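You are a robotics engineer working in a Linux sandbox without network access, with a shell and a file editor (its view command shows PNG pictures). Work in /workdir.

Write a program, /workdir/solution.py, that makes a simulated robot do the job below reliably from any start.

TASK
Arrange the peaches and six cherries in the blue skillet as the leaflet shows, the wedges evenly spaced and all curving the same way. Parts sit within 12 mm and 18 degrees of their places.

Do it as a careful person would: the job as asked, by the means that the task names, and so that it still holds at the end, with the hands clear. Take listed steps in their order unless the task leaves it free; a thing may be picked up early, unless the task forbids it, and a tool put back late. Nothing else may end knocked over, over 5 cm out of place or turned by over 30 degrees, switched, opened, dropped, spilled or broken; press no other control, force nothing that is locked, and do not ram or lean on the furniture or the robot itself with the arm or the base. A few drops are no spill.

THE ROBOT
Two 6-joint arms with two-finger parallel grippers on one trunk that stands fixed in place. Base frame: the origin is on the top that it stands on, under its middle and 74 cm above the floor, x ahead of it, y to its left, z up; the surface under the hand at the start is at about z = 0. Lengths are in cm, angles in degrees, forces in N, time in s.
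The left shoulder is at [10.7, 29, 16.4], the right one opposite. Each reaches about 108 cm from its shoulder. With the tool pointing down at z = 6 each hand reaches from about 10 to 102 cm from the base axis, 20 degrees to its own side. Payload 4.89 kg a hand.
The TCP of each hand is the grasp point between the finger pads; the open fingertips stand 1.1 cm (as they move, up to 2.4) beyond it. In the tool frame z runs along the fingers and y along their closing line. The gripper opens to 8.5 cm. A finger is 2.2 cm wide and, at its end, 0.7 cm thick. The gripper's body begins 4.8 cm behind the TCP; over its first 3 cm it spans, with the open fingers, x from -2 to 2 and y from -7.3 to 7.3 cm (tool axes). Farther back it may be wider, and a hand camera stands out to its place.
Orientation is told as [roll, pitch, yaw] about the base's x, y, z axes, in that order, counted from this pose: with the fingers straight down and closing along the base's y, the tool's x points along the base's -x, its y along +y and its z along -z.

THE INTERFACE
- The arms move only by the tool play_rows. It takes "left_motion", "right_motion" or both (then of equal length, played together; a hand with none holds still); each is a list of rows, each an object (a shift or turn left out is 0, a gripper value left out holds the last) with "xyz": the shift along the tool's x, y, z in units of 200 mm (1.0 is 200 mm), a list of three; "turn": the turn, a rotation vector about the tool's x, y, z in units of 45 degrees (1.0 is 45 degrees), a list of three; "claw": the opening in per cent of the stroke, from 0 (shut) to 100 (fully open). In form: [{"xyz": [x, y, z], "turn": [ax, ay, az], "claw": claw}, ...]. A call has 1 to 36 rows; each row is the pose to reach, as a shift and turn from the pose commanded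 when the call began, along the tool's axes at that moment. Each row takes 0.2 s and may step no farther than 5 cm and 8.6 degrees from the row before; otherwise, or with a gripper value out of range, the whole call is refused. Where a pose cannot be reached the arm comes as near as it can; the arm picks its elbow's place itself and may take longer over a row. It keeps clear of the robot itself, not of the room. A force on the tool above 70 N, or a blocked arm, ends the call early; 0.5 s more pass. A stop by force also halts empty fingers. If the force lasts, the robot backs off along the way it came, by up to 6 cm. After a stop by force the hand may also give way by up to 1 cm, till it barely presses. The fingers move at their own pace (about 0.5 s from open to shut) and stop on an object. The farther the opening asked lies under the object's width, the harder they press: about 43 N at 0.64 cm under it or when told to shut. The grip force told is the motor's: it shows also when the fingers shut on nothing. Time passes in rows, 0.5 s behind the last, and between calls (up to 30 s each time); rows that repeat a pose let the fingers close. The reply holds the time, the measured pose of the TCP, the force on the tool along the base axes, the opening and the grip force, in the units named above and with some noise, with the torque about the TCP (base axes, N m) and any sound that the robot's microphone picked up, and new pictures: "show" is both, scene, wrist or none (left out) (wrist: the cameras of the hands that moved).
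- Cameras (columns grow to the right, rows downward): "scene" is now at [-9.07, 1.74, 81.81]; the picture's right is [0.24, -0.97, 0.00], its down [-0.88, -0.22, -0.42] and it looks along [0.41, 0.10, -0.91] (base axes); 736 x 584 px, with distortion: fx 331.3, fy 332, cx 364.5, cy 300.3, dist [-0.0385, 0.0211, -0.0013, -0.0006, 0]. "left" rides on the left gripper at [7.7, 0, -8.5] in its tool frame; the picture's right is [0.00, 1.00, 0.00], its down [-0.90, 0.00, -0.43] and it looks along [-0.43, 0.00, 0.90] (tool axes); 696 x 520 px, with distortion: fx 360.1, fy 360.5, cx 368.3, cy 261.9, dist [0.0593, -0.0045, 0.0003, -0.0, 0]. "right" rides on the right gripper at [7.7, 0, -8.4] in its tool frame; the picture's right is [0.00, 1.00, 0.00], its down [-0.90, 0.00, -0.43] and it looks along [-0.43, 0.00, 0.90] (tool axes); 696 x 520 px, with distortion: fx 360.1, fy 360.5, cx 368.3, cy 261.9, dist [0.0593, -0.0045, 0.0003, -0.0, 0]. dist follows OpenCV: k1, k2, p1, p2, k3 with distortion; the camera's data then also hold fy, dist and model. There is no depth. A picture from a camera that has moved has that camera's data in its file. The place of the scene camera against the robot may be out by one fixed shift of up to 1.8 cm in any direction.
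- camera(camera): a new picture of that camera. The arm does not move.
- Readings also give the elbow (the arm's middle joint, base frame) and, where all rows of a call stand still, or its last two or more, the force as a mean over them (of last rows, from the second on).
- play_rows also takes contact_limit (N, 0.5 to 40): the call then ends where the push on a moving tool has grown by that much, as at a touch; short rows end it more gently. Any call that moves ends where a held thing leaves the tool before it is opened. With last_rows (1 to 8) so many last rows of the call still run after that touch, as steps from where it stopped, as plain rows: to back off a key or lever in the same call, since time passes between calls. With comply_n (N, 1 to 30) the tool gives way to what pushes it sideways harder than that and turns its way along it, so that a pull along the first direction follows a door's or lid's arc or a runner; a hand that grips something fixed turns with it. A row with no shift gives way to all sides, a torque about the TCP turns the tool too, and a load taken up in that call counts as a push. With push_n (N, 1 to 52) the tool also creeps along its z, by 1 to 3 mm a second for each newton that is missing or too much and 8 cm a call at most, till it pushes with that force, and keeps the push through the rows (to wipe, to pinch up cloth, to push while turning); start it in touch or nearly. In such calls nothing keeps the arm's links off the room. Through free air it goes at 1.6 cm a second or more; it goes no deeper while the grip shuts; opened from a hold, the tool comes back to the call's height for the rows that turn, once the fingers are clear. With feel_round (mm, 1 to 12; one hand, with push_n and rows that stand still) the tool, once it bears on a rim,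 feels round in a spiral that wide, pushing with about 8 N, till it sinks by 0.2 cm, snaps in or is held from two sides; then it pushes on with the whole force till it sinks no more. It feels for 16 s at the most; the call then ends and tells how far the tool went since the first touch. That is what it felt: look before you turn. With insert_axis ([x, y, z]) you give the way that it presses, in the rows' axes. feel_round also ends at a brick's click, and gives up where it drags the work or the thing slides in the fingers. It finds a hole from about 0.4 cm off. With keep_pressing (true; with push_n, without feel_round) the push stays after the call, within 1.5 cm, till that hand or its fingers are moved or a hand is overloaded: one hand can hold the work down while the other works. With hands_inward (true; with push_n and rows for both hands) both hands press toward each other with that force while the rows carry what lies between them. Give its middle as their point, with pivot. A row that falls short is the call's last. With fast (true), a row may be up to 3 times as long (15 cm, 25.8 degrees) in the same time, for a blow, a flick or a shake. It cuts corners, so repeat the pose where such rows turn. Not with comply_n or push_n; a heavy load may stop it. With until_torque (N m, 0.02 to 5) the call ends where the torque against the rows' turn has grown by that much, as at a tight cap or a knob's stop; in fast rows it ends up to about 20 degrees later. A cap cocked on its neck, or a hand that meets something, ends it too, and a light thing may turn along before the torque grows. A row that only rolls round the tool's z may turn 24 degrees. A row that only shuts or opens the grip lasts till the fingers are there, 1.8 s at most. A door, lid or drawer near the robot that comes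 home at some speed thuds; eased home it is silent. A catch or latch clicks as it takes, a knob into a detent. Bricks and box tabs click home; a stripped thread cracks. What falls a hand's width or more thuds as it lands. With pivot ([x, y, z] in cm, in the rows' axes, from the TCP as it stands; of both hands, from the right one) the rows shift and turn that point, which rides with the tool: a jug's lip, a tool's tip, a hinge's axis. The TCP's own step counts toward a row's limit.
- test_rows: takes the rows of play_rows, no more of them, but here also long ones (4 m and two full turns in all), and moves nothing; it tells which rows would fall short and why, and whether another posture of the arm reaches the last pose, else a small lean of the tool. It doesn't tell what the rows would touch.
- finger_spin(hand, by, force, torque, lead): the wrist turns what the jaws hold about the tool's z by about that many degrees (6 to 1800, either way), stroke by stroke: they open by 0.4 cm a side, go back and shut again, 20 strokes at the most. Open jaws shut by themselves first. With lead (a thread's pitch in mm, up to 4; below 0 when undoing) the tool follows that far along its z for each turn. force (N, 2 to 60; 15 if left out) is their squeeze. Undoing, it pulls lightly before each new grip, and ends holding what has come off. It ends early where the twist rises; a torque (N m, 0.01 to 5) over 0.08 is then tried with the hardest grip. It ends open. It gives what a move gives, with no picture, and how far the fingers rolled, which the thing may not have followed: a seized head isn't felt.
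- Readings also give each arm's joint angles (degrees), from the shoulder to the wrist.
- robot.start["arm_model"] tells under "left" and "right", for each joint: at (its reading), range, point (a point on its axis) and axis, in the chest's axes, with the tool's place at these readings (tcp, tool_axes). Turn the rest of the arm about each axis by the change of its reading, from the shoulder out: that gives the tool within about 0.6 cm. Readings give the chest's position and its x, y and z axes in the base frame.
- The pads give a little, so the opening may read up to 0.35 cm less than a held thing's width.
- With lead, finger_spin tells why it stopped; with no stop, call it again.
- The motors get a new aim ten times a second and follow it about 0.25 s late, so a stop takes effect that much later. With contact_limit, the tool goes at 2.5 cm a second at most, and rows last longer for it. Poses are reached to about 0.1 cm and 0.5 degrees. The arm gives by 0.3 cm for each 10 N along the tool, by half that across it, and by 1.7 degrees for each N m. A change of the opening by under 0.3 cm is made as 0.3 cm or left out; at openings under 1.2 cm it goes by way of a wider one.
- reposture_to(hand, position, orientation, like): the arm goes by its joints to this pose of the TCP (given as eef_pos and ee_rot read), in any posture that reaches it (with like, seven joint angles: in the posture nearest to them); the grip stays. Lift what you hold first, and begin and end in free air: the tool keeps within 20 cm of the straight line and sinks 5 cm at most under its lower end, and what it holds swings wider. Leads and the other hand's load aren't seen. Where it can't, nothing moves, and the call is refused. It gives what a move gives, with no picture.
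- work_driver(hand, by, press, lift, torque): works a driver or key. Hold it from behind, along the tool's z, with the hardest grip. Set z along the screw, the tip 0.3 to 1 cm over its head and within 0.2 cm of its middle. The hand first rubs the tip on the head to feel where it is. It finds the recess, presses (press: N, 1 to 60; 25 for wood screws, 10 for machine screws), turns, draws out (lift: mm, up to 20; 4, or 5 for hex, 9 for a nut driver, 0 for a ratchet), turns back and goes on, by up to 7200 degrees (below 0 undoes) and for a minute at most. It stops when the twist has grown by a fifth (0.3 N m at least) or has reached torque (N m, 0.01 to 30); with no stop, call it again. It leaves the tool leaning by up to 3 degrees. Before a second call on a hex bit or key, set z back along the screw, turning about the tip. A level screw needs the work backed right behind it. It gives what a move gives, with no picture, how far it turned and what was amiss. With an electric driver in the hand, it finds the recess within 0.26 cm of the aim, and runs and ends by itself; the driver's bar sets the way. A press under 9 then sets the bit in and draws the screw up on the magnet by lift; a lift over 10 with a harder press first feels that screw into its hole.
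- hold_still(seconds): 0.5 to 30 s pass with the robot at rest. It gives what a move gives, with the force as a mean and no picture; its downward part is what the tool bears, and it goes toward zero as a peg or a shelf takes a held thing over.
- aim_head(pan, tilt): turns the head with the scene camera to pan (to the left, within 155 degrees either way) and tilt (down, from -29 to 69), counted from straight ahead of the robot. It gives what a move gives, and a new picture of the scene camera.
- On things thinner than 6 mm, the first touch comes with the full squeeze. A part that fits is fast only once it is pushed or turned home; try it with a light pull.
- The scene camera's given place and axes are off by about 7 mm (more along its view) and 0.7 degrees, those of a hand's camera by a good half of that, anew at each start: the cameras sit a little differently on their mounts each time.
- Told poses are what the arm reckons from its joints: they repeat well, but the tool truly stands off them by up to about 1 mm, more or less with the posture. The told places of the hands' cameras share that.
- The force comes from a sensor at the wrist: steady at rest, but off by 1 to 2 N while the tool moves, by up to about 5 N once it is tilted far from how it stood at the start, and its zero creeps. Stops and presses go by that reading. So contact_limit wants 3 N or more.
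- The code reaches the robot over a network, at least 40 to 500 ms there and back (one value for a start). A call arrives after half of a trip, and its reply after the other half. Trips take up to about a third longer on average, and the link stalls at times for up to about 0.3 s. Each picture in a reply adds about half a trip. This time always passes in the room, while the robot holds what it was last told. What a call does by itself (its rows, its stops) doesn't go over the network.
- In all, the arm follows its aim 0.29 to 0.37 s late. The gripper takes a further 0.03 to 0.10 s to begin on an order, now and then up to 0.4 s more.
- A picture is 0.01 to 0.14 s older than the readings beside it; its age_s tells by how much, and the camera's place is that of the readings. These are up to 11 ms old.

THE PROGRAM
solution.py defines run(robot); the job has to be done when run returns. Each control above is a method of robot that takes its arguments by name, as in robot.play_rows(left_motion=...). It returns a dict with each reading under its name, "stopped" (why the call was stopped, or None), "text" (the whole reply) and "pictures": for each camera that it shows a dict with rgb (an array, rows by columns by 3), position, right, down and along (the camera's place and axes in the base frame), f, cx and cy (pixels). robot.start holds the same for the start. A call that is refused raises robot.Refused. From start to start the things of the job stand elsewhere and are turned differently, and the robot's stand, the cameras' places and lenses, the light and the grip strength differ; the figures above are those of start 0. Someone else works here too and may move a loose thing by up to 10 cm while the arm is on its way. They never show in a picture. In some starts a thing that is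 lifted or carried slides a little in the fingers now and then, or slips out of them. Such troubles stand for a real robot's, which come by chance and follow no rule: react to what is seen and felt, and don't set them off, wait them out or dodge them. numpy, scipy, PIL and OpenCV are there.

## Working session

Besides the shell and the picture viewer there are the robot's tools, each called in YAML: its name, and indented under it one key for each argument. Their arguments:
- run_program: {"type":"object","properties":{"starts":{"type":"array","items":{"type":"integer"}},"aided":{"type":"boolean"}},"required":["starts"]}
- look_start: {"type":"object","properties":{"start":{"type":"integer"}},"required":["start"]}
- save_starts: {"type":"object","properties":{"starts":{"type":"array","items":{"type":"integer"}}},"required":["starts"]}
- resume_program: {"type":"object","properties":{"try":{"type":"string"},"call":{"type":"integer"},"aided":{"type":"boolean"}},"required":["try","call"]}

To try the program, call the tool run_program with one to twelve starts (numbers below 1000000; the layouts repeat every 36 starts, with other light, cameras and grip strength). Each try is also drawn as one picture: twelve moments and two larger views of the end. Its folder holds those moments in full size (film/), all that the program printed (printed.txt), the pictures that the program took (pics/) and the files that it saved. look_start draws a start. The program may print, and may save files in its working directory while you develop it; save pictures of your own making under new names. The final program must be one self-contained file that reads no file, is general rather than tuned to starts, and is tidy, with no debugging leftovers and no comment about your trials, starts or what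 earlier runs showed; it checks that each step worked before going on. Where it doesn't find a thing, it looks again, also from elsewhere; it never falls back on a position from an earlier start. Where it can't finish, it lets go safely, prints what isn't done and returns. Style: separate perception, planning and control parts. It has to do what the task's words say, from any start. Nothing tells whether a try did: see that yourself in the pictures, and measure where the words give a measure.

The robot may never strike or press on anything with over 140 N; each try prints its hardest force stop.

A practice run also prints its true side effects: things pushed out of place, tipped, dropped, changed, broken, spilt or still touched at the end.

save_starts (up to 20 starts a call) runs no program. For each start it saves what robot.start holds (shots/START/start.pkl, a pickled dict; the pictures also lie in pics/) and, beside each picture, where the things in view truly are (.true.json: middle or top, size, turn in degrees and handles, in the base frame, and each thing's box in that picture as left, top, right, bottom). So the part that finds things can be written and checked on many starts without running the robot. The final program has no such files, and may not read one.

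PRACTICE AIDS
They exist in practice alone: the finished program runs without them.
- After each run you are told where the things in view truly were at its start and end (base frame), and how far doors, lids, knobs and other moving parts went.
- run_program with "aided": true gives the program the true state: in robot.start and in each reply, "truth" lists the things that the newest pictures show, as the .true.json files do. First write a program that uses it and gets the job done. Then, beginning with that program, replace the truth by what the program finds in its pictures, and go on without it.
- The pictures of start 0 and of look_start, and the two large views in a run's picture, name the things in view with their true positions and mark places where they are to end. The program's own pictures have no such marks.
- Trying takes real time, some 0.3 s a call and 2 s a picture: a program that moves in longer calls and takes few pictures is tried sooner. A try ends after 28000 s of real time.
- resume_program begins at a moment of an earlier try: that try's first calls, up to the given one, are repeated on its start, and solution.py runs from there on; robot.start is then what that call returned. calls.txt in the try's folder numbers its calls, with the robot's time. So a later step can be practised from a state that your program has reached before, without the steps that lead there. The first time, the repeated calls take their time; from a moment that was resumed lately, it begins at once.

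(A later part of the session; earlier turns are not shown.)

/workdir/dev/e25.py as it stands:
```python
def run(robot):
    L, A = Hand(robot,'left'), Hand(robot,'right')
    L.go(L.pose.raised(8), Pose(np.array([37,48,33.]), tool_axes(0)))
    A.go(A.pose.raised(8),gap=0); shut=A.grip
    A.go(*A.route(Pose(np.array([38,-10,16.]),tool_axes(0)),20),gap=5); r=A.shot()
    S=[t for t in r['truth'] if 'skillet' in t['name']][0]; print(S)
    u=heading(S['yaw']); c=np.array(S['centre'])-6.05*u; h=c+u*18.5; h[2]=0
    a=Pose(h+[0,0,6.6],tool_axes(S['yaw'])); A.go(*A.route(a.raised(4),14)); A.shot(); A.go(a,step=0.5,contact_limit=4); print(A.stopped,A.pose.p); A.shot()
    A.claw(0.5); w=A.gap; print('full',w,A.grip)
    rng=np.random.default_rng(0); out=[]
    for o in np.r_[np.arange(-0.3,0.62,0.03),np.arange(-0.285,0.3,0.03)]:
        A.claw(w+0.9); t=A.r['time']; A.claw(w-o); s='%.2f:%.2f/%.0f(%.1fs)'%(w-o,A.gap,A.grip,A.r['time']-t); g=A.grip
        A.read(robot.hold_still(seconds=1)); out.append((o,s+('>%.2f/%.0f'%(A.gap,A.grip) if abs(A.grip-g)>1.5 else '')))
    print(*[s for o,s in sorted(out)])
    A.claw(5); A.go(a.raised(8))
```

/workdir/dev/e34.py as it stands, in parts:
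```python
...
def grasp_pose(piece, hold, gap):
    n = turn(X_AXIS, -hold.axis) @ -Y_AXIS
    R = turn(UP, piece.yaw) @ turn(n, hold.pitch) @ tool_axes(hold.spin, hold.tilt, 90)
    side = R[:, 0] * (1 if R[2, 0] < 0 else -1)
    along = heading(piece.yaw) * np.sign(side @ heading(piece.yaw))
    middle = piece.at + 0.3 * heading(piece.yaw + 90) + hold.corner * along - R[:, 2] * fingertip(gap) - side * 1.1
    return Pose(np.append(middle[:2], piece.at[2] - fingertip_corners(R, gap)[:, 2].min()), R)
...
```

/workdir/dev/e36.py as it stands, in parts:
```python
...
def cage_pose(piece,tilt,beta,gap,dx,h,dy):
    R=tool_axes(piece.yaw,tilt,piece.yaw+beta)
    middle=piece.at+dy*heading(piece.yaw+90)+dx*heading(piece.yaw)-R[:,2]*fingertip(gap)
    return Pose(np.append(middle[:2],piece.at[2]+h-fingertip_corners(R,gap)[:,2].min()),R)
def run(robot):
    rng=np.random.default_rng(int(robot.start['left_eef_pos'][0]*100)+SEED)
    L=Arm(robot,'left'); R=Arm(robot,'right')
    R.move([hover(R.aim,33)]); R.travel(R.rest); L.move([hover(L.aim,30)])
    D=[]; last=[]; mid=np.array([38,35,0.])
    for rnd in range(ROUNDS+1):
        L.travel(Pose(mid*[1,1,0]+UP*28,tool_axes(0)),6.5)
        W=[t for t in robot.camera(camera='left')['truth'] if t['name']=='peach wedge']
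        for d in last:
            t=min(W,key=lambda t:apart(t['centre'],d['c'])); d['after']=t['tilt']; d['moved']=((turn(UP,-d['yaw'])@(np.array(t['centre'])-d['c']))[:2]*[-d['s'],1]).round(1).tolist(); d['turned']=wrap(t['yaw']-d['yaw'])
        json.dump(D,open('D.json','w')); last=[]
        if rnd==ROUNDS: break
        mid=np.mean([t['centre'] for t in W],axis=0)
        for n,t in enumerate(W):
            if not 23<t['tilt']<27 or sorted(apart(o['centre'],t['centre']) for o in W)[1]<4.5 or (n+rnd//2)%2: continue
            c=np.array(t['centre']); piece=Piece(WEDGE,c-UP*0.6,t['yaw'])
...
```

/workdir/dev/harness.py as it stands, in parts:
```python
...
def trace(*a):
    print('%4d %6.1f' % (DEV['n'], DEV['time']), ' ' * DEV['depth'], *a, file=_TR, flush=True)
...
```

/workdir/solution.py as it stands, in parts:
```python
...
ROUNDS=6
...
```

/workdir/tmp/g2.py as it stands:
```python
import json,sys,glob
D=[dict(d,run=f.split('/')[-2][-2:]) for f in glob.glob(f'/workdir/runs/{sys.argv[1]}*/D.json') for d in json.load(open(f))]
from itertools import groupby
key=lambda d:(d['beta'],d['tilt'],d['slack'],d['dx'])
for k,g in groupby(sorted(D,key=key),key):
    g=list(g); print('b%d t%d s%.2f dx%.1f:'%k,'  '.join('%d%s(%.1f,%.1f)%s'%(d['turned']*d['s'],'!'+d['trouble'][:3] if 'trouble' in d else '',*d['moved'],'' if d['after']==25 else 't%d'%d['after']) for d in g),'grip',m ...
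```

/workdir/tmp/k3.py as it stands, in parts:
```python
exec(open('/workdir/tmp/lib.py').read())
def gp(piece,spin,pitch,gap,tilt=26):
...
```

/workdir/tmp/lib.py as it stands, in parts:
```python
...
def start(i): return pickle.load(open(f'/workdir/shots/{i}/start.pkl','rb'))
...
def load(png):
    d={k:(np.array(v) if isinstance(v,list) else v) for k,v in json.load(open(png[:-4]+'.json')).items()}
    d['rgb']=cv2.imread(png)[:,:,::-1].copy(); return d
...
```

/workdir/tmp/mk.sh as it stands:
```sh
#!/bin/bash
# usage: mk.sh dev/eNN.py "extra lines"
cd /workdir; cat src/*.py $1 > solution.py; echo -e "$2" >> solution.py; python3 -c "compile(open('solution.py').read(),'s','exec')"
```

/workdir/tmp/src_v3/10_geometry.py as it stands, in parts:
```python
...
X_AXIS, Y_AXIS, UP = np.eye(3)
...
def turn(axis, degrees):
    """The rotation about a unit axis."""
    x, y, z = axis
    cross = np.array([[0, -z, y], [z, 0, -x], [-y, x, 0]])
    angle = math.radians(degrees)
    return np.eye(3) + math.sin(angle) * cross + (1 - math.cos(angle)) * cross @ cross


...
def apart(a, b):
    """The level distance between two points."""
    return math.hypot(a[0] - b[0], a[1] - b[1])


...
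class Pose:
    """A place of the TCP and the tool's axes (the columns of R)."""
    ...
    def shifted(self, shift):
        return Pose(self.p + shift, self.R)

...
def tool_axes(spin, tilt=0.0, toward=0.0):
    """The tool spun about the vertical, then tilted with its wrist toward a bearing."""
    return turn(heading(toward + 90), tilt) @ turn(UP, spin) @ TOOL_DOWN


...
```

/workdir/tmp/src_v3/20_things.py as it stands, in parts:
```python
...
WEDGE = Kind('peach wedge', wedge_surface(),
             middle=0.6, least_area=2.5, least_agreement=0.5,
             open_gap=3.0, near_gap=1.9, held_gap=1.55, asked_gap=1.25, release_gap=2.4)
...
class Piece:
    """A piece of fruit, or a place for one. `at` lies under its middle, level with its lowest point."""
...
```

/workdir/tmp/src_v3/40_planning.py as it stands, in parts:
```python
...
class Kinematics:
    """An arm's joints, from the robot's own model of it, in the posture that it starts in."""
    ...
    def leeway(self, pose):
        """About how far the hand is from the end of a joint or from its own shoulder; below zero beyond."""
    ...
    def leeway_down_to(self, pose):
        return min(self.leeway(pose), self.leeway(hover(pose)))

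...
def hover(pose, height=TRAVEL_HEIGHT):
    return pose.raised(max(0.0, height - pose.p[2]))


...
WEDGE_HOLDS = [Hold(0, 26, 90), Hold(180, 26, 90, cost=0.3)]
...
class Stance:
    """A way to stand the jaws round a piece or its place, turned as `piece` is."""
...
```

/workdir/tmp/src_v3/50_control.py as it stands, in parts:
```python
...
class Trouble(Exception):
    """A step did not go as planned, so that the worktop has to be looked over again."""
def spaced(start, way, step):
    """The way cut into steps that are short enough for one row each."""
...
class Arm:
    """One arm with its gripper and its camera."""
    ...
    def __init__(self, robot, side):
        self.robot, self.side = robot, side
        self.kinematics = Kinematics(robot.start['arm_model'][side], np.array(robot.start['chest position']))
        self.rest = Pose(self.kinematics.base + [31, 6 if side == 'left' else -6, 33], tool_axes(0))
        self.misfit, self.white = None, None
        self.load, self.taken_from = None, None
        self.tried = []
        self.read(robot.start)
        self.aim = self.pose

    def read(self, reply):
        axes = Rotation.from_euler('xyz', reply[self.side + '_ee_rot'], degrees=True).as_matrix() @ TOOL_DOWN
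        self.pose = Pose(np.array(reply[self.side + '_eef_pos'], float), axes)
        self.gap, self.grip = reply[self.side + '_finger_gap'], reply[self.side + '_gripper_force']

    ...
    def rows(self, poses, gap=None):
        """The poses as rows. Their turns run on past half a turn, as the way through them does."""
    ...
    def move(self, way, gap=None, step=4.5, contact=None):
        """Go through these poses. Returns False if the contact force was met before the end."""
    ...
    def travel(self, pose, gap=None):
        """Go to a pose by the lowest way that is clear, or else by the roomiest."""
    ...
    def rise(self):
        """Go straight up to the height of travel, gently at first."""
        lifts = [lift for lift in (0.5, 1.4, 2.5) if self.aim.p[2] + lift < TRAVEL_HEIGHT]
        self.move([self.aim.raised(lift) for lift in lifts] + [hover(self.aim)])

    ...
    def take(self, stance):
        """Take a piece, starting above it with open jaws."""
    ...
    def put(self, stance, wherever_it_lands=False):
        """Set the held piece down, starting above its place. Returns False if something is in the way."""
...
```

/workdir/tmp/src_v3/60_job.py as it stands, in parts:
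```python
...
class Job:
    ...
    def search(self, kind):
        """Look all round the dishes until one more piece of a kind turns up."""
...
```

```bash
cd /workdir; python3 tmp/g2.py 045
```

```text
b0 t18 s0.35 dx-0.4: 40(-0.3,0.5)  -1(-0.0,0.0)  41(-0.1,0.4) grip 0.1
b0 t18 s0.35 dx0.0: 32(-0.4,0.4)  36(-0.3,0.4)  34(-0.4,0.5)  33(-0.5,0.6) grip 0.2
b0 t18 s0.60 dx-0.4: 36(-0.2,0.4)  0(-0.0,0.0) grip 0.0
b0 t18 s0.60 dx0.0: 31(-0.4,0.4) grip 0.0
b0 t26 s0.35 dx-0.4: -1(-0.1,0.0)  0(0.0,0.1) grip 0.0
b0 t26 s0.35 dx0.0: 0(-0.0,0.0)  -1(-0.0,0.1)  -2(-0.1,0.3)  0(-0.0,0.0)  23(-0.5,0.0)  28(-0.4,0.3) grip 0.1
b0 t26 s0.60 dx0.0: -1(-0.0,0.1)  0(-0.0,0.0)  22(-0.6,0.6)  0(-0.0,0.0) grip 0.1
b30 t18 s0.35 dx-0.4: 38(-0.3,0.3)  38(-0.3,0.3)  39(-0.2,0.4) grip 0.1
b30 t18 s0.35 dx0.0: 33(-0.3,0.2)  25!con(-0.2,-0.1)  36(-0.3,0.3) grip 0.1
b30 t18 s0.60 dx-0.4: 34(-0.3,0.2)  36(-0.1,0.2)  -1(-0.1,0.1)  34(-0.1,0.6) grip 0.1
b30 t18 s0.60 dx0.0: 27(-0.3,0.2)  25(-0.4,0.3)  27(-0.4,0.4)  29(-0.4,0.2) grip 0.0
b30 t26 s0.35 dx-0.4: 7(-0.1,-0.1)  32(-0.2,-0.0) grip 0.7
b30 t26 s0.35 dx0.0: 33(-0.1,-0.1) grip 0.1
b30 t26 s0.60 dx-0.4: 25(-0.2,-0.2)  8(-0.1,-0.3)  23(-0.2,-0.2)  23(-0.2,-0.1)  24!con(-0.2,-0.1)  25(-0.2,-0.1) grip 0.7
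b30 t26 s0.60 dx0.0: 24(-0.4,-0.1)  20(-0.3,-0.3)  26(-0.1,-0.3) grip 0.9
b60 t18 s0.35 dx-0.4: 41(-0.3,0.4)  8(-0.1,0.4)  0(-0.0,0.0) grip 0.0
b60 t18 s0.35 dx0.0: 38(-0.3,0.2)  40(-0.4,0.2)  40(-0.3,0.3) grip 0.1
b60 t18 s0.60 dx-0.4: 36(-0.3,0.4)  36(-0.3,0.4) grip 0.1
b60 t18 s0.60 dx0.0: 2(-0.0,0.0)  32(-0.4,0.2)  33(-0.4,0.2) grip 0.3
b60 t26 s0.35 dx-0.4: 7(-0.0,-0.2)  16(-0.1,-0.1) grip 1.0
b60 t26 s0.35 dx0.0: 21!con(-0.2,-0.3) grip 0.7
b60 t26 s0.60 dx-0.4: 30(-0.3,-0.0)  22(-0.2,-0.3) grip 0.6
b60 t26 s0.60 dx0.0: 11(-0.1,-0.5)  23!con(-0.3,-0.4)  26(-0.3,-0.4) grip 0.2
b90 t18 s0.35 dx-0.4: 48(-0.0,0.5)  47(-0.3,0.6) grip 0.1
b90 t18 s0.35 dx0.0: 28(-0.3,0.3)  29(-0.3,0.3) grip 0.4
b90 t18 s0.60 dx0.0: 35(-0.3,0.5)  34(-0.3,0.5)  37(-0.3,0.3)  32(-0.4,0.5) grip 0.5
b90 t26 s0.35 dx-0.4: 50(-0.3,0.5)  20(-0.2,0.2) grip 0.3
b90 t26 s0.35 dx0.0: 44(-0.4,0.4)  14!con(-0.3,-0.7)  49(-0.2,0.5)  43(-0.4,0.6) grip 0.4
b90 t26 s0.60 dx0.0: 35(-0.3,0.3)  4(-0.0,-0.1)  40(-0.3,0.4)  30(-0.3,0.4)  21(-0.3,0.0)  30(-0.4,0.5)  24(-0.3,0.1) grip 0.2
```

```bash
cd /workdir; python3 - <<'E'
exec(open('/workdir/tmp/lib.py').read())
exec(open('/workdir/dev/e36.py').read().split('def run')[0])
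st=start(0); k=Kinematics(st['arm_model']['left'],np.array(st['chest position']))
D=[d for f in glob.glob('runs/045*/D.json') for d in json.load(open(f))]
for d in D:
    p=Piece(WEDGE,np.array(d['c'])-UP*0.6,d['yaw']); beta=d['beta'] if d['s']<0 else 180-d['beta']
    d['lee']=min(k.leeway(cage_pose(replace(p,yaw=p.yaw+a*d['s']),d['tilt'],beta,d['gap'],0,0.15,0.2)) for a in (0,35,70))
print('low  ',[(d['tilt'],d['turned']*d['s'],round(d['lee'],1)) for d in D if d['turned']*d['s']<15])
print('good, least leeway',sorted(round(d['lee'],1) for d in D if d['turned']*d['s']>=15)[:12])
for s in (0.35,0.6):
  for dx in (0,-0.4): print(s,dx,sorted(d['turned']*d['s'] for d in D if d['tilt']==18 and d['lee']>0 and d['slack']==s and d['dx']==dx))
E
```

```text
low   [(26, 7.0, np.float64(-5.2)), (26, 0.0, np.float64(-6.9)), (26, 8.0, np.float64(-1.2)), (26, 11.0, np.float64(-3.2)), (26, -1.0, np.float64(-8.3)), (26, -1.0, np.float64(-1.1)), (26, 7.0, np.float64(-4.5)), (18, 2.0, np.float64(-4.0)), (26, 4.0, np.float64(-5.8)), (26, 0.0, np.float64(-5.7)), (18, 0.0, np.float64(-5.0)), (18, -1.0, np.float64(-4.7)), (18, 8.0, np.float64(-3.9)), (26, -2.0, np.float64(-5.4)), (26, 0.0, np.float64(-8.2)), (26, 14.0, np.float64(2.0)), (18, -1.0, np.float64(-3.9)), (26, -1.0, np.float64(-1.2)), (26, 0.0, np.float64(-8.2)), (18, 0.0, np.float64(-2.2)), (26, 0.0, np.float64(-1.0))]
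good, least leeway [np.float64(-5.2), np.float64(-3.6), np.float64(-3.6), np.float64(-3.3), np.float64(-2.2), np.float64(-1.9), np.float64(-1.7), np.float64(-1.7), np.float64(-1.7), np.float64(-0.7), np.float64(-0.1), np.float64(0.0)]
0.35 0 [25.0, 32.0, 33.0, 33.0, 34.0, 36.0, 36.0, 38.0, 40.0, 40.0]
0.35 -0.4 [38.0, 38.0, 39.0, 40.0, 41.0, 41.0, 47.0, 48.0]
0.6 0 [25.0, 27.0, 27.0, 29.0, 31.0, 32.0, 32.0, 33.0, 34.0, 35.0, 37.0]
0.6 -0.4 [34.0, 34.0, 36.0, 36.0, 36.0, 36.0]
```

```bash
cd /workdir; for r in runs/041_start*; do awk -v r=${r##*_} '/ push /{p=$0} / \. [lr] /{l=$0} /TROUBLE the fingertip met/ && $1!=last {last=$1; sub(/.*S\[/,"",p); sub(/->.*/,"",p); split(l,a,"gap"); sub(/.*\. [lr]/,"",a[1]); print r,$1,p,"|",a[1], (l~/stopped/?"stop":"nostop")}' $r/trace.txt; done | head -30; echo; for r in runs/041_start*; do awk -v r=${r##*_} '/ \. [lr] /{k=l; l=$0} /TROUBLE the .* slipped/ && $1!=last {last=$1; split(l,a,"F"); split(k,b,"F"); sub(/.*\. [lr]/,"",a[1]); sub(/.*\. [lr]/,"",b[1]); print r,$1,b[1],"->",a[1]}' $r/trace.txt; done | head -30
```

```text
start19 443 [37.39  5.31  1.25] tilt 18 len 4.0  |  8 [37.75  6.27  5.55]  stop
start19 1059 [27.12 19.89  0.63] tilt 0 len 4.0  |  9 [26.84 19.17  7.  ]  stop
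start2 253 [22.34 36.1   1.02] tilt 18 len 2.0  |  8 [22.98 35.4   4.04]  stop
start2 276 [22.3  36.06  1.02] tilt 18 len 2.0  |  8 [23.02 35.49  3.93]  stop
start2 309 [24.22 36.58  0.85] tilt 18 len 1.0  |  8 [24.76 36.52  4.24]  stop
start2 405 [23.94 24.31  1.03] tilt 18 len 4.0  |  8 [24.81 23.89  4.64]  stop
start21 707 [22.62 41.32  1.26] tilt 35 len 3.0  |  8 [24.01 41.53  4.26]  stop
start21 731 [22.75 41.39  1.27] tilt 35 len 3.0  |  8 [24.01 41.57  4.22]  stop
start21 963 [22.43 45.73  0.97] tilt 18 len 4.0  |  8 [22.8  46.16  3.69]  stop
start33 302 [26.09 18.28  0.63] tilt 0 len 4.0  |  9 [26.14 17.92  4.42]  stop
start33 440 [22.09 15.61  0.63] tilt 0 len 3.0  |  9 [21.58 15.65  3.6 ]  stop
start33 463 [22.04 15.63  0.63] tilt 0 len 3.0  |  9 [21.52 15.65  3.57]  stop
start33 486 [22.93 17.79  0.63] tilt 0 len 4.0  |  9 [22.54 18.12  3.57]  stop
start33 509 [22.89 17.83  0.63] tilt 0 len 4.0  |  9 [22.48 18.21  3.58]  stop
start33 532 [22.63 17.44  0.63] tilt 0 len 4.0  |  9 [22.13 17.85  3.57]  stop
start33 555 [22.69 17.58  0.63] tilt 0 len 3.0  |  9 [22.18 18.02  3.6 ]  stop
start33 578 [22.14 16.6   0.63] tilt 0 len 3.0  |  9 [21.66 16.66  3.59]  stop
start33 602 [23.08 18.15  0.63] tilt 0 len 3.0  |  9 [22.62 18.56  3.57]  stop
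start33 625 [23.07 18.21  0.63] tilt 0 len 3.0  |  9 [22.75 18.51  3.55]  stop
start33 723 [22.15 25.9   0.95] tilt 18 len 2.0  |  8 [22.58 24.94  3.98]  stop
start33 1024 [23.1  40.8   1.03] tilt 18 len 3.0  |  8 [23.7  41.64  3.78]  stop
start33 1050 [23.08 40.8   1.03] tilt 18 len 3.0  |  8 [23.8  41.74  3.82]  stop
start33 1086 [22.47 41.47  1.03] tilt 18 len 4.0  |  8 [23.07 41.89  3.8 ]  stop
start33 1141 [22.65 41.33  0.95] tilt 18 len 4.0  |  8 [23.33 41.68  3.64]  stop
start33 1167 [22.51 41.58  1.37] tilt 35 len 4.0  |  8 [23.95 41.71  3.82]  stop
start33 1192 [22.47 41.65  1.37] tilt 35 len 4.0  |  8 [23.97 41.91  3.81]  stop
start33 1448 [26.04 42.17  1.03] tilt 18 len 3.0  |  8 [26.85 42.48  3.76]  stop
start33 1473 [24.96 41.68  0.98] tilt 18 len 3.0  |  8 [25.62 41.91  3.72]  stop
start34 1167 [20.85 30.87  0.87] tilt 18 len 4.0  |  8 [21.73 30.09  4.67]  stop
start34 1211 [21.41 38.9   1.  ] tilt 18 len 4.0  |  8 [21.73 39.01  3.79]  stop

start19 369  4 [37.77 -0.29 11.04] gap 1.52 grip 10.8  ->  22 [38.23  2.6  22.36] gap 1.16 grip 0.1 
start19 610  5 [25.19 43.17 11.02] gap 1.48 grip 10.3  ->  14 [32.47 17.6  10.96] gap 1.12 grip 0.0 
start19 746  5 [25.69 39.81 11.06] gap 1.52 grip 10.6  ->  14 [35.22  7.91 11.  ] gap 1.16 grip 0.0 
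start19 1179  1 [35.04 -0.41  3.96] gap 1.36 grip 3.6  ->  5 [34.96 -0.39  6.44] gap 1.24 grip 0.2 
start2 211  5 [26.22 44.39 11.02] gap 1.51 grip 6.8  ->  24 [26.85 32.44 18.02] gap 1.15 grip 0.1 
start2 570  1 [35.36 -0.34  4.69] gap 1.68 grip 11.4  ->  4 [35.28 -0.41  7.06] gap 1.13 grip 0.0 
start21 100  1 [32.76 22.52  3.6 ] gap 1.44 grip 5.7  ->  5 [32.75 22.52  5.64] gap 1.15 grip 0.0 
start21 174  5 [31.64 33.39 11.05] gap 1.57 grip 8.2  ->  18 [28.23 -7.96 11.02] gap 1.15 grip 0.0 
start21 228  5 [30.73 38.91 11.01] gap 1.50 grip 7.5  ->  22 [29.01  9.03 10.98] gap 1.12 grip 0.0 
start21 861  5 [27.96 39.98 11.04] gap 1.57 grip 8.7  ->  36 [28.3  37.16 17.97] gap 1.12 grip 0.1 
start33 924  5 [27.89 39.76 11.02] gap 1.51 grip 10.4  ->  36 [27.78 39.07 25.9 ] gap 1.20 grip 0.1 
start34 1751  1 [26.53 32.29  3.77] gap 1.33 grip 1.2  ->  5 [26.46 32.28 11.03] gap 1.22 grip 0.0 
start35 440  5 [28.38 39.88 11.01] gap 1.51 grip 9.3  ->  36 [32.41 23.14 11.12] gap 1.20 grip 0.1 
start35 547  1 [28.46 40.97  3.39] gap 1.56 grip 12.2  ->  5 [28.41 40.9  11.  ] gap 1.12 grip 0.0 
start35 641  5 [28.68 39.08 11.05] gap 1.51 grip 9.7  ->  27 [28.04 20.33 10.95] gap 1.20 grip 0.0 
start35 677  20 [26.91 -3.32 11.09] gap 1.51 grip 9.1  ->  8 [26.95 -3.31  7.68] gap 1.20 grip 0.1 
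```

```bash
cd /workdir; cat > tmp/sl.py <<'E'
import re,sys,glob
for f in sorted(sum([glob.glob(f'/workdir/runs/{a}*/trace.txt') for a in sys.argv[1:]],[])):
    cur=None; out=[]
    for l in open(f):
        m=re.match(r'\s*(\d+)\s+([\d.]+)\s+(.*)',l)
        if not m: continue
        n,t,s=int(m[1]),float(m[2]),m[3]
        if s.startswith('take ['): cur=dict(kind=s[6:11],rows=[],n=n)
        elif cur is not None and s.startswith('. '):
            g=re.search(r'\. . (\d+) .*gap ([\d.]+) grip ([\d.]+) F \[[^\]]*\](.*)',s); gap,grip=float(g[2]),float(g[3])
            if grip>1 and gap>0.5: cur['rows'].append((t,gap,grip))
            elif cur['rows']:
                R=cur['rows']; lost=gap<R[-1][1]
                row=re.search(r'row (\d+)',g[4])
                if cur['kind']=='wedge': out.append('%.0f>%.0f/%.0fs%s'%(R[0][2],R[-1][2],t-R[0][0],'*LOST@%d(r%s/%s)'%(n,row and row[1],g[1]) if lost else ''))
                elif lost: out.append(cur['kind']+' LOST')
                cur=None
    print(f.split('/')[-2],*out)
E
python3 tmp/sl.py 028 030 031 032 033 041
```

```text
030_start13 7>6/28s*LOST@133(r11/17)
031_start0
031_start13
032_start13 8>7/13s 8>8/13s 8>8/13s 9>10/13s 7>7/6s*LOST@199(r13/17) 11>10/14s 8>7/14s 11>11/11s 8>8/16s 6>6/15s 8>8/14s 8>8/6s*LOST@413(r16/17) 9>9/7s*LOST@629(r2/2) 6>6/1s*LOST@674(r3/3)
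032_start15 9>9/14s 7>8/17s 10>10/14s 9>8/12s 10>10/13s 11>10/14s 8>8/16s 10>10/15s 10>10/14s 10>10/14s
032_start26 8>8/14s 8>7/14s 10>9/14s 9>8/14s 9>8/15s 7>7/19s 8>8/17s 9>9/16s 7>7/15s 7>7/15s
033_start1 9>9/10s 9>9/4s*LOST@126(r5/32) 10>10/14s 9>9/10s 8>9/11s 11>11/11s 10>11/10s 9>10/12s 8>8/8s 8>8/11s 10>10/13s 10>9/11s
033_start2 6>6/11s 7>6/12s 7>7/11s 8>8/12s 8>8/11s 6>6/12s
033_start5
041_start19 8>8/12s 11>10/11s 12>11/11s 10>10/12s 11>10/11s 11>10/13s 12>11/12s 3>3/2s*LOST@286(rNone/5) 11>11/16s*LOST@369(r17/22) 8>9/13s 11>12/14s 11>11/10s 11>10/5s*LOST@610(r9/14) 11>11/5s*LOST@746(r11/14) 11>10/9s 1>4/3s 9>8/19s 14>13/13s 4>4/1s*LOST@1179(r4/5) 9>8/10s 5>5/11s
041_start2 6>6/11s 6>6/12s 7>7/11s 7>7/12s 7>6/11s 7>7/5s*LOST@211(r7/24) 6>6/14s 7>8/17s 7>7/13s 2>11/4s*LOST@570(r4/4) 1>1/1s*LOST@964(rNone/1) 6>6/10s
041_start21 6>6/1s*LOST@100(r3/5) 9>8/10s 10>10/10s 8>8/6s*LOST@174(r17/18) 10>10/10s 7>8/5s*LOST@228(r14/22) 9>8/11s 10>9/17s 10>10/12s 9>10/10s 8>9/4s*LOST@861(r6/36) 8>9/10s 9>10/13s
041_start33 8>8/11s 9>9/12s 10>10/12s 10>10/11s 11>11/14s 10>10/11s 10>9/14s 9>10/11s 10>10/4s*LOST@924(r5/36) 8>8/14s
041_start34 6>6/11s 8>8/12s 8>7/20s 8>9/12s 9>8/19s 9>9/13s 10>9/13s 1>1/2s*LOST@1751(rNone/5) 10>10/12s 2>2/3s 5>5/10s 2>2/2s 8>8/9s
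041_start35 9>9/10s 10>10/10s 10>9/10s 9>6/12s 10>9/10s 9>6/12s 10>9/6s*LOST@440(r21/36) 10>9/13s 12>12/2s*LOST@547(r5/5) 10>10/5s*LOST@641(r13/27) 9>9/9s*LOST@677(r2/8) 10>10/8s 10>10/8s
```

```bash
cd /workdir; cat > dev/e37.py <<'E'

np.set_printoptions(precision=2, suppress=True)
def run(robot):
    L=Arm(robot,'left'); R=Arm(robot,'right')
    R.move([hover(R.aim,33)]); R.travel(R.rest); L.move([hover(L.aim,30)])
    mid=np.array([38,33,0.]); count=0; hold=WEDGE_HOLDS[0]
    for rnd in range(ROUNDS):
        L.travel(Pose(mid*[1,1,0]+UP*28,tool_axes(0)),6.5)
        W=[t for t in robot.camera(camera='left')['truth'] if t['name']=='peach wedge' and t['centre'][1]>14]
        for t in W:
            if not 23<t['tilt']<27 or sorted([apart(o['centre'],t['centre']) for o in W]+[9])[1]<4.5: continue
            piece=Piece(WEDGE,np.array(t['centre'])-UP*0.6,t['yaw']); st=Stance(piece,hold,grasp_pose(piece,hold,3.0),0)
            if L.kinematics.leeway_down_to(st.pose)<1: continue
            mode=MODES[count%len(MODES)]; count+=1; G=[]
            try:
                L.travel(hover(st.pose),3.0); L.take(st); A=L.aim; G.append('%.2f/%.0f'%(L.gap,L.grip)); t0=robot.hold_still(seconds=0.5)['time']
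                B=A.shifted(np.array([4,-18,0.])); 
                for k in range(4):
                    if mode=='still': way=[A]*24
                    if mode=='fast': way=spaced(A,[B,A,B,A,B,A],4.7)
                    if mode=='slow': way=spaced(A,[B,A],1.55)
                    if mode=='spin': way=[Pose(A.p,turn(UP,-a)@A.R) for a in list(range(8,97,8))+list(range(88,-1,-8))]
                    r=robot.play_rows(**L.rows(way)); L.read(r); G.append('%.2f/%.0f'%(L.gap,L.grip))
                    if r['stopped'] or L.grip<1:
                        L.aim=L.pose; G.append('%.1fs'%(r['time']-t0)); raise Trouble('LOST '+(r['stopped'] or '')[:70])
                L.put(st); print(mode,*G)
            except Trouble as e:
                print(mode,*G,e); L.load=None; L.rise()
E
tmp/mk.sh dev/e37.py "ROUNDS=3\nMODES=['still','fast','spin','slow']"
```

```text
(no output)
```

run_program:
  starts: [13,21,15]
  aided: true

```text
start 13: the program ran to its end; ended at 814 s after 348 calls; force stops 0; side effects: none; picture: runs/046_start13/film.png
truly, at the start (base frame, cm): peach wedge middle [34.7, 39.4, 1.1], turned 2.0 degrees; peach wedge middle [34.9, 33.9, 1.1], turned 7.0 degrees; peach wedge middle [35.2, 28.4, 1.1], turned -4.0 degrees; peach wedge middle [35.4, 22.9, 1.1], turned 6.0 degrees; peach wedge middle [35.7, 17.4, 1.1], turned 4.0 degrees; peach wedge middle [43.9, 39.8, 1.1], turned -3.0 degrees; peach wedge middle [44.1, 34.3, 1.1], turned 8.0 degrees; peach wedge middle [44.4, 28.8, 1.1], turned 0.0 degrees; peach wedge middle [44.6, 23.3, 1.1], turned 0.0 degrees; peach wedge middle [44.8, 17.8, 1.1], turned 8.0 degrees; peach half middle [24.8, -20.9, 1.7], turned -93.0 degrees; candied cherry middle [22.0, -26.9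, 1.3], turned -93.0 degrees; candied cherry middle [21.8, -31.3, 1.3], turned -43.0 degrees; candied cherry middle [21.6, -35.7, 1.3], turned 7.0 degrees; candied cherry middle [26.8, -27.2, 1.3], turned 57.0 degrees; candied cherry middle [26.6, -31.6, 1.3], turned 107.0 degrees
truly, at the end (base frame, cm): peach wedge middle [35.0, 39.7, 1.1], turned -5.0 degrees; peach wedge middle [34.9, 33.7, 1.1], turned 1.0 degrees; peach wedge middle [31.0, 29.2, 1.1], turned -76.0 degrees; peach wedge middle [37.5, 4.2, 1.5], turned -36.0 degrees; peach wedge middle [35.7, 17.4, 1.1], turned 0.0 degrees; peach wedge middle [47.6, 24.6, 1.1], turned -43.0 degrees; peach wedge middle [40.3, 31.4, 1.1], turned -65.0 degrees; peach wedge middle [46.4, 20.7, 1.1], turned -5.0 degrees; peach wedge middle [44.6, 23.3, 1.1], turned 0.0 degrees; peach wedge middle [47.2, 11.3, 0.6], turned 40.0 degrees; peach half middle [24.8, -20.9, 1.7], turned -93.0 degrees; candied cherry middle [22.0, -26.9, 1.3], turned -93.0 degrees; candied cherry middle [21.8, -31.3, 1.3], turned -43.0 degrees; candied cherry middle [21.6, -35.7, 1.3], turned 7.0 degrees; candied cherry middle [26.8, -27.2, 1.3], turned 57.0 degrees; candied cherry middle [26.6, -31.6, 1.3], turned 107.0 degrees
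still 1.55/8 1.55/7 1.55/7 1.55/8 1.55/7
fast 1.55/7 1.55/8 1.55/8 1.48/5 1.48/5
spin 1.60/8 1.60/7 1.55/8 1.25/0 14.7s LOST stopped in row 16 (left hand): the held thing left the tool; the comma
slow 1.55/8 1.55/8 1.55/8 1.25/0 13.7s LOST stopped in row 12 (left hand): the held thing left the tool; the comma
still 1.55/8 1.55/8 1.55/8 1.55/8 1.55/8
fast 1.55/8 1.55/8 1.55/8 1.55/7 1.55/8
spin 1.60/9 1.60/9 1.60/9 1.60/10 1.55/9
slow 1.55/8 1.55/7 1.55/7 1.55/7 1.55/8
still 1.60/8 1.60/7 1.60/8 1.60/7 1.60/7
fast 1.55/8 1.55/8 1.55/8 1.20/0 14.7s LOST stopped in row 17 (left hand): the held thing left the tool; the comma
spin 1.53/7 1.53/7 1.53/7 1.53/7 1.53/7
slow 1.55/7 1.48/6 1.48/6 1.48/6 1.48/6
still 1.55/7 1.55/7 1.55/7 1.55/6 1.55/7
fast 1.55/7 1.55/7 1.55/7 1.25/0 14.2s LOST stopped in row 14 (left hand): the held thing left the tool; the comma
spin 1.55/8 1.55/7 1.25/0 7.8s LOST stopped in row 9 (left hand): the held thing left the tool; the comman
slow 1.55/7 1.55/7 1.55/7 1.55/7 1.55/7
still a finger met something at the peach wedge
fast the peach wedge slipped out of the jaws
spin 1.55/8 1.55/8 1.55/8 1.55/8 1.55/8
slow 1.55/7 1.55/7 1.55/7 1.55/7 1.55/8
still 1.55/8 1.55/8 1.55/8 1.55/8 1.55/8
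fast 1.55/7 1.55/7 1.55/7 1.25/0 12.3s LOST stopped in row 4 (left hand): the held thing left the tool; the comman

start 21: the program ran to its end; ended at 81 s after 43 calls; force stops 0; side effects: none; picture: runs/046_start21/film.png
truly, at the start (base frame, cm): peach wedge middle [22.0, 36.6, 1.1], turned 11.0 degrees; peach wedge middle [22.6, 31.1, 1.1], turned 1.0 degrees; peach wedge middle [23.2, 25.6, 1.1], turned 10.0 degrees; peach wedge middle [23.9, 20.2, 1.1], turned 8.0 degrees; peach wedge middle [30.5, 43.1, 1.1], turned 1.0 degrees; peach wedge middle [31.1, 37.6, 1.1], turned 12.0 degrees; peach wedge middle [31.8, 32.2, 1.1], turned 4.0 degrees; peach wedge middle [32.4, 26.7, 1.1], turned 4.0 degrees; peach wedge middle [33.0, 21.2, 1.1], turned 12.0 degrees; peach half middle [23.7, -24.5, 1.7], turned -58.0 degrees; candied cherry middle [24.9, -31.0, 1.3], turned -58.0 degrees; candied cherry middle [27.2, -34.8, 1.3], turned -8.0 degrees; candied cherry middle [29.5, -38.5, 1.3], turned 42.0 degrees; candied cherry middle [29.0, -28.5, 1.3], turned 92.0 degrees; candied cherry middle [31.3, -32.2, 1.3], turned 142.0 degrees; candied cherry middle [33.6, -36.0, 1.3], turned -168.0 degrees
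truly, at the end (base frame, cm): peach wedge middle [21.4, 42.0, 1.1], turned 7.0 degrees; peach wedge middle [22.0, 36.6, 1.1], turned 11.0 degrees; peach wedge middle [22.6, 31.1, 1.1], turned 1.0 degrees; peach wedge middle [23.3, 25.6, 1.1], turned 10.0 degrees; peach wedge middle [23.9, 20.2, 1.1], turned 8.0 degrees; peach wedge middle [36.5, 14.1, 0.6], turned 133.0 degrees; peach wedge middle [31.1, 37.6, 1.1], turned 12.0 degrees; peach wedge middle [31.8, 32.2, 1.1], turned 4.0 degrees; peach wedge middle [32.4, 26.7, 1.1], turned 4.0 degrees; peach wedge middle [33.0, 21.2, 1.1], turned 12.0 degrees; peach half middle [23.7, -24.5, 1.7], turned -58.0 degrees; candied cherry middle [24.9, -31.0, 1.3], turned -58.0 degrees; candied cherry middle [27.2, -34.8, 1.3], turned -8.0 degrees; candied cherry middle [29.5, -38.5, 1.3], turned 42.0 degrees; candied cherry middle [29.0, -28.5, 1.3], turned 92.0 degrees; candied cherry middle [31.3, -32.2, 1.3], turned 142.0 degrees
still 1.57/8 1.57/8 1.57/9 1.57/9 1.57/9
fast 1.57/10 1.57/10 1.08/0 8.5s LOST stopped in row 13 (left hand): the held thing left the tool; the comma

start 15: the program ran to its end; ended at 1316 s after 523 calls; force stops 0; side effects: none; picture: runs/046_start15/film.png
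truly, at the start (base frame, cm): peach wedge middle [35.1, 52.9, 1.1], turned -2.0 degrees; peach wedge middle [34.9, 47.4, 1.1], turned 2.0 degrees; peach wedge middle [34.7, 42.0, 1.1], turned -8.0 degrees; peach wedge middle [34.5, 36.5, 1.1], turned 1.0 degrees; peach wedge middle [34.3, 31.0, 1.1], turned -1.0 degrees; peach wedge middle [44.3, 52.6, 1.1], turned -8.0 degrees; peach wedge middle [44.1, 47.1, 1.1], turned 3.0 degrees; peach wedge middle [43.9, 41.6, 1.1], turned -5.0 degrees; peach wedge middle [43.7, 36.1, 1.1], turned -5.0 degrees; peach wedge middle [43.5, 30.6, 1.1], turned 3.0 degrees; peach half middle [18.3, -15.2, 1.7], turned -65.0 degrees; candied cherry middle [18.8, -21.8, 1.3], turned -65.0 degrees; candied cherry middle [20.7, -25.8, 1.3], turned -15.0 degrees; candied cherry middle [22.5, -29.8, 1.3], turned 35.0 degrees; candied cherry middle [23.1, -19.8, 1.3], turned 85.0 degrees; candied cherry middle [25.0, -23.8, 1.3], turned 135.0 degrees
truly, at the end (base frame, cm): peach wedge middle [35.7, 53.5, 1.1], turned -11.0 degrees; peach wedge middle [35.3, 48.1, 1.1], turned -8.0 degrees; peach wedge middle [35.1, 42.3, 1.1], turned -17.0 degrees; peach wedge middle [34.8, 36.5, 1.1], turned -3.0 degrees; peach wedge middle [34.5, 31.0, 1.1], turned -5.0 degrees; peach wedge middle [44.7, 52.6, 1.1], turned -12.0 degrees; peach wedge middle [44.6, 47.1, 1.1], turned 1.0 degrees; peach wedge middle [44.1, 41.2, 1.1], turned -6.0 degrees; peach wedge middle [44.0, 35.5, 1.1], turned -5.0 degrees; peach wedge middle [43.8, 29.8, 1.1], turned 3.0 degrees; peach half middle [18.3, -15.2, 1.7], turned -65.0 degrees; candied cherry middle [18.8, -21.8, 1.3], turned -65.0 degrees; candied cherry middle [20.7, -25.8, 1.3], turned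 -15.0 degrees; candied cherry middle [22.5, -29.8, 1.3], turned 35.0 degrees; candied cherry middle [23.1, -19.8, 1.3], turned 85.0 degrees; candied cherry middle [25.0, -23.8, 1.3], turned 135.0 degrees
still 1.57/8 1.57/8 1.57/8 1.57/8 1.57/8
fast 1.52/9 1.52/10 1.52/9 1.52/10 1.52/10
spin 1.57/8 1.57/9 1.57/8 1.57/9 1.57/8
slow 1.52/11 1.52/10 1.52/10 1.52/10 1.52/10
still 1.57/8 1.57/8 1.52/8 1.52/8 1.52/8
fast 1.57/8 1.57/8 1.57/8 1.57/8 1.57/9
spin 1.52/10 1.52/10 1.52/10 1.52/10 1.52/10
slow 1.52/9 1.52/8 1.52/8 1.52/8 1.52/8
still 1.57/11 1.57/11 1.57/10 1.57/11 1.57/10
fast 1.57/10 1.57/10 1.57/10 1.57/10 1.57/10
spin 1.57/8 1.52/8 1.52/8 1.52/8 1.52/8
slow 1.52/8 1.52/8 1.52/7 1.52/8 1.52/8
still 1.52/8 1.52/8 1.52/8 1.52/8 1.52/8
fast 1.57/9 1.57/8 1.57/9 1.57/9 1.57/9
spin 1.52/10 1.52/10 1.52/10 1.52/9 1.52/9
slow 1.52/8 1.52/9 1.52/8 1.52/8 1.52/8
still 1.52/8 1.52/9 1.52/8 1.52/8 1.52/8
fast 1.57/10 1.52/10 1.52/10 1.52/10 1.52/10
spin 1.57/8 1.57/8 1.57/8 1.57/8 1.57/8
slow 1.52/8 1.52/7 1.52/8 1.52/8 1.52/8
still 1.47/6 1.47/6 1.47/5 1.47/6 1.47/6
fast 1.57/9 1.57/8 1.57/8 1.57/8 1.57/8
spin 1.52/10 1.52/10 1.52/10 1.52/10 1.52/10
slow 1.57/8 1.57/8 1.57/9 1.57/9 1.52/9
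still 1.52/8 1.52/8 1.52/8 1.52/8 1.52/8
fast 1.57/8 1.57/9 1.57/8 1.57/8 1.57/8
spin 1.52/7 1.52/8 1.52/7 1.52/8 1.52/7
slow 1.52/8 1.52/8 1.52/8 1.52/8 1.52/8
still 1.52/8 1.52/8 1.52/8 1.52/8 1.52/8
fast 1.57/8 1.57/7 1.57/8 1.57/8 1.57/8
```

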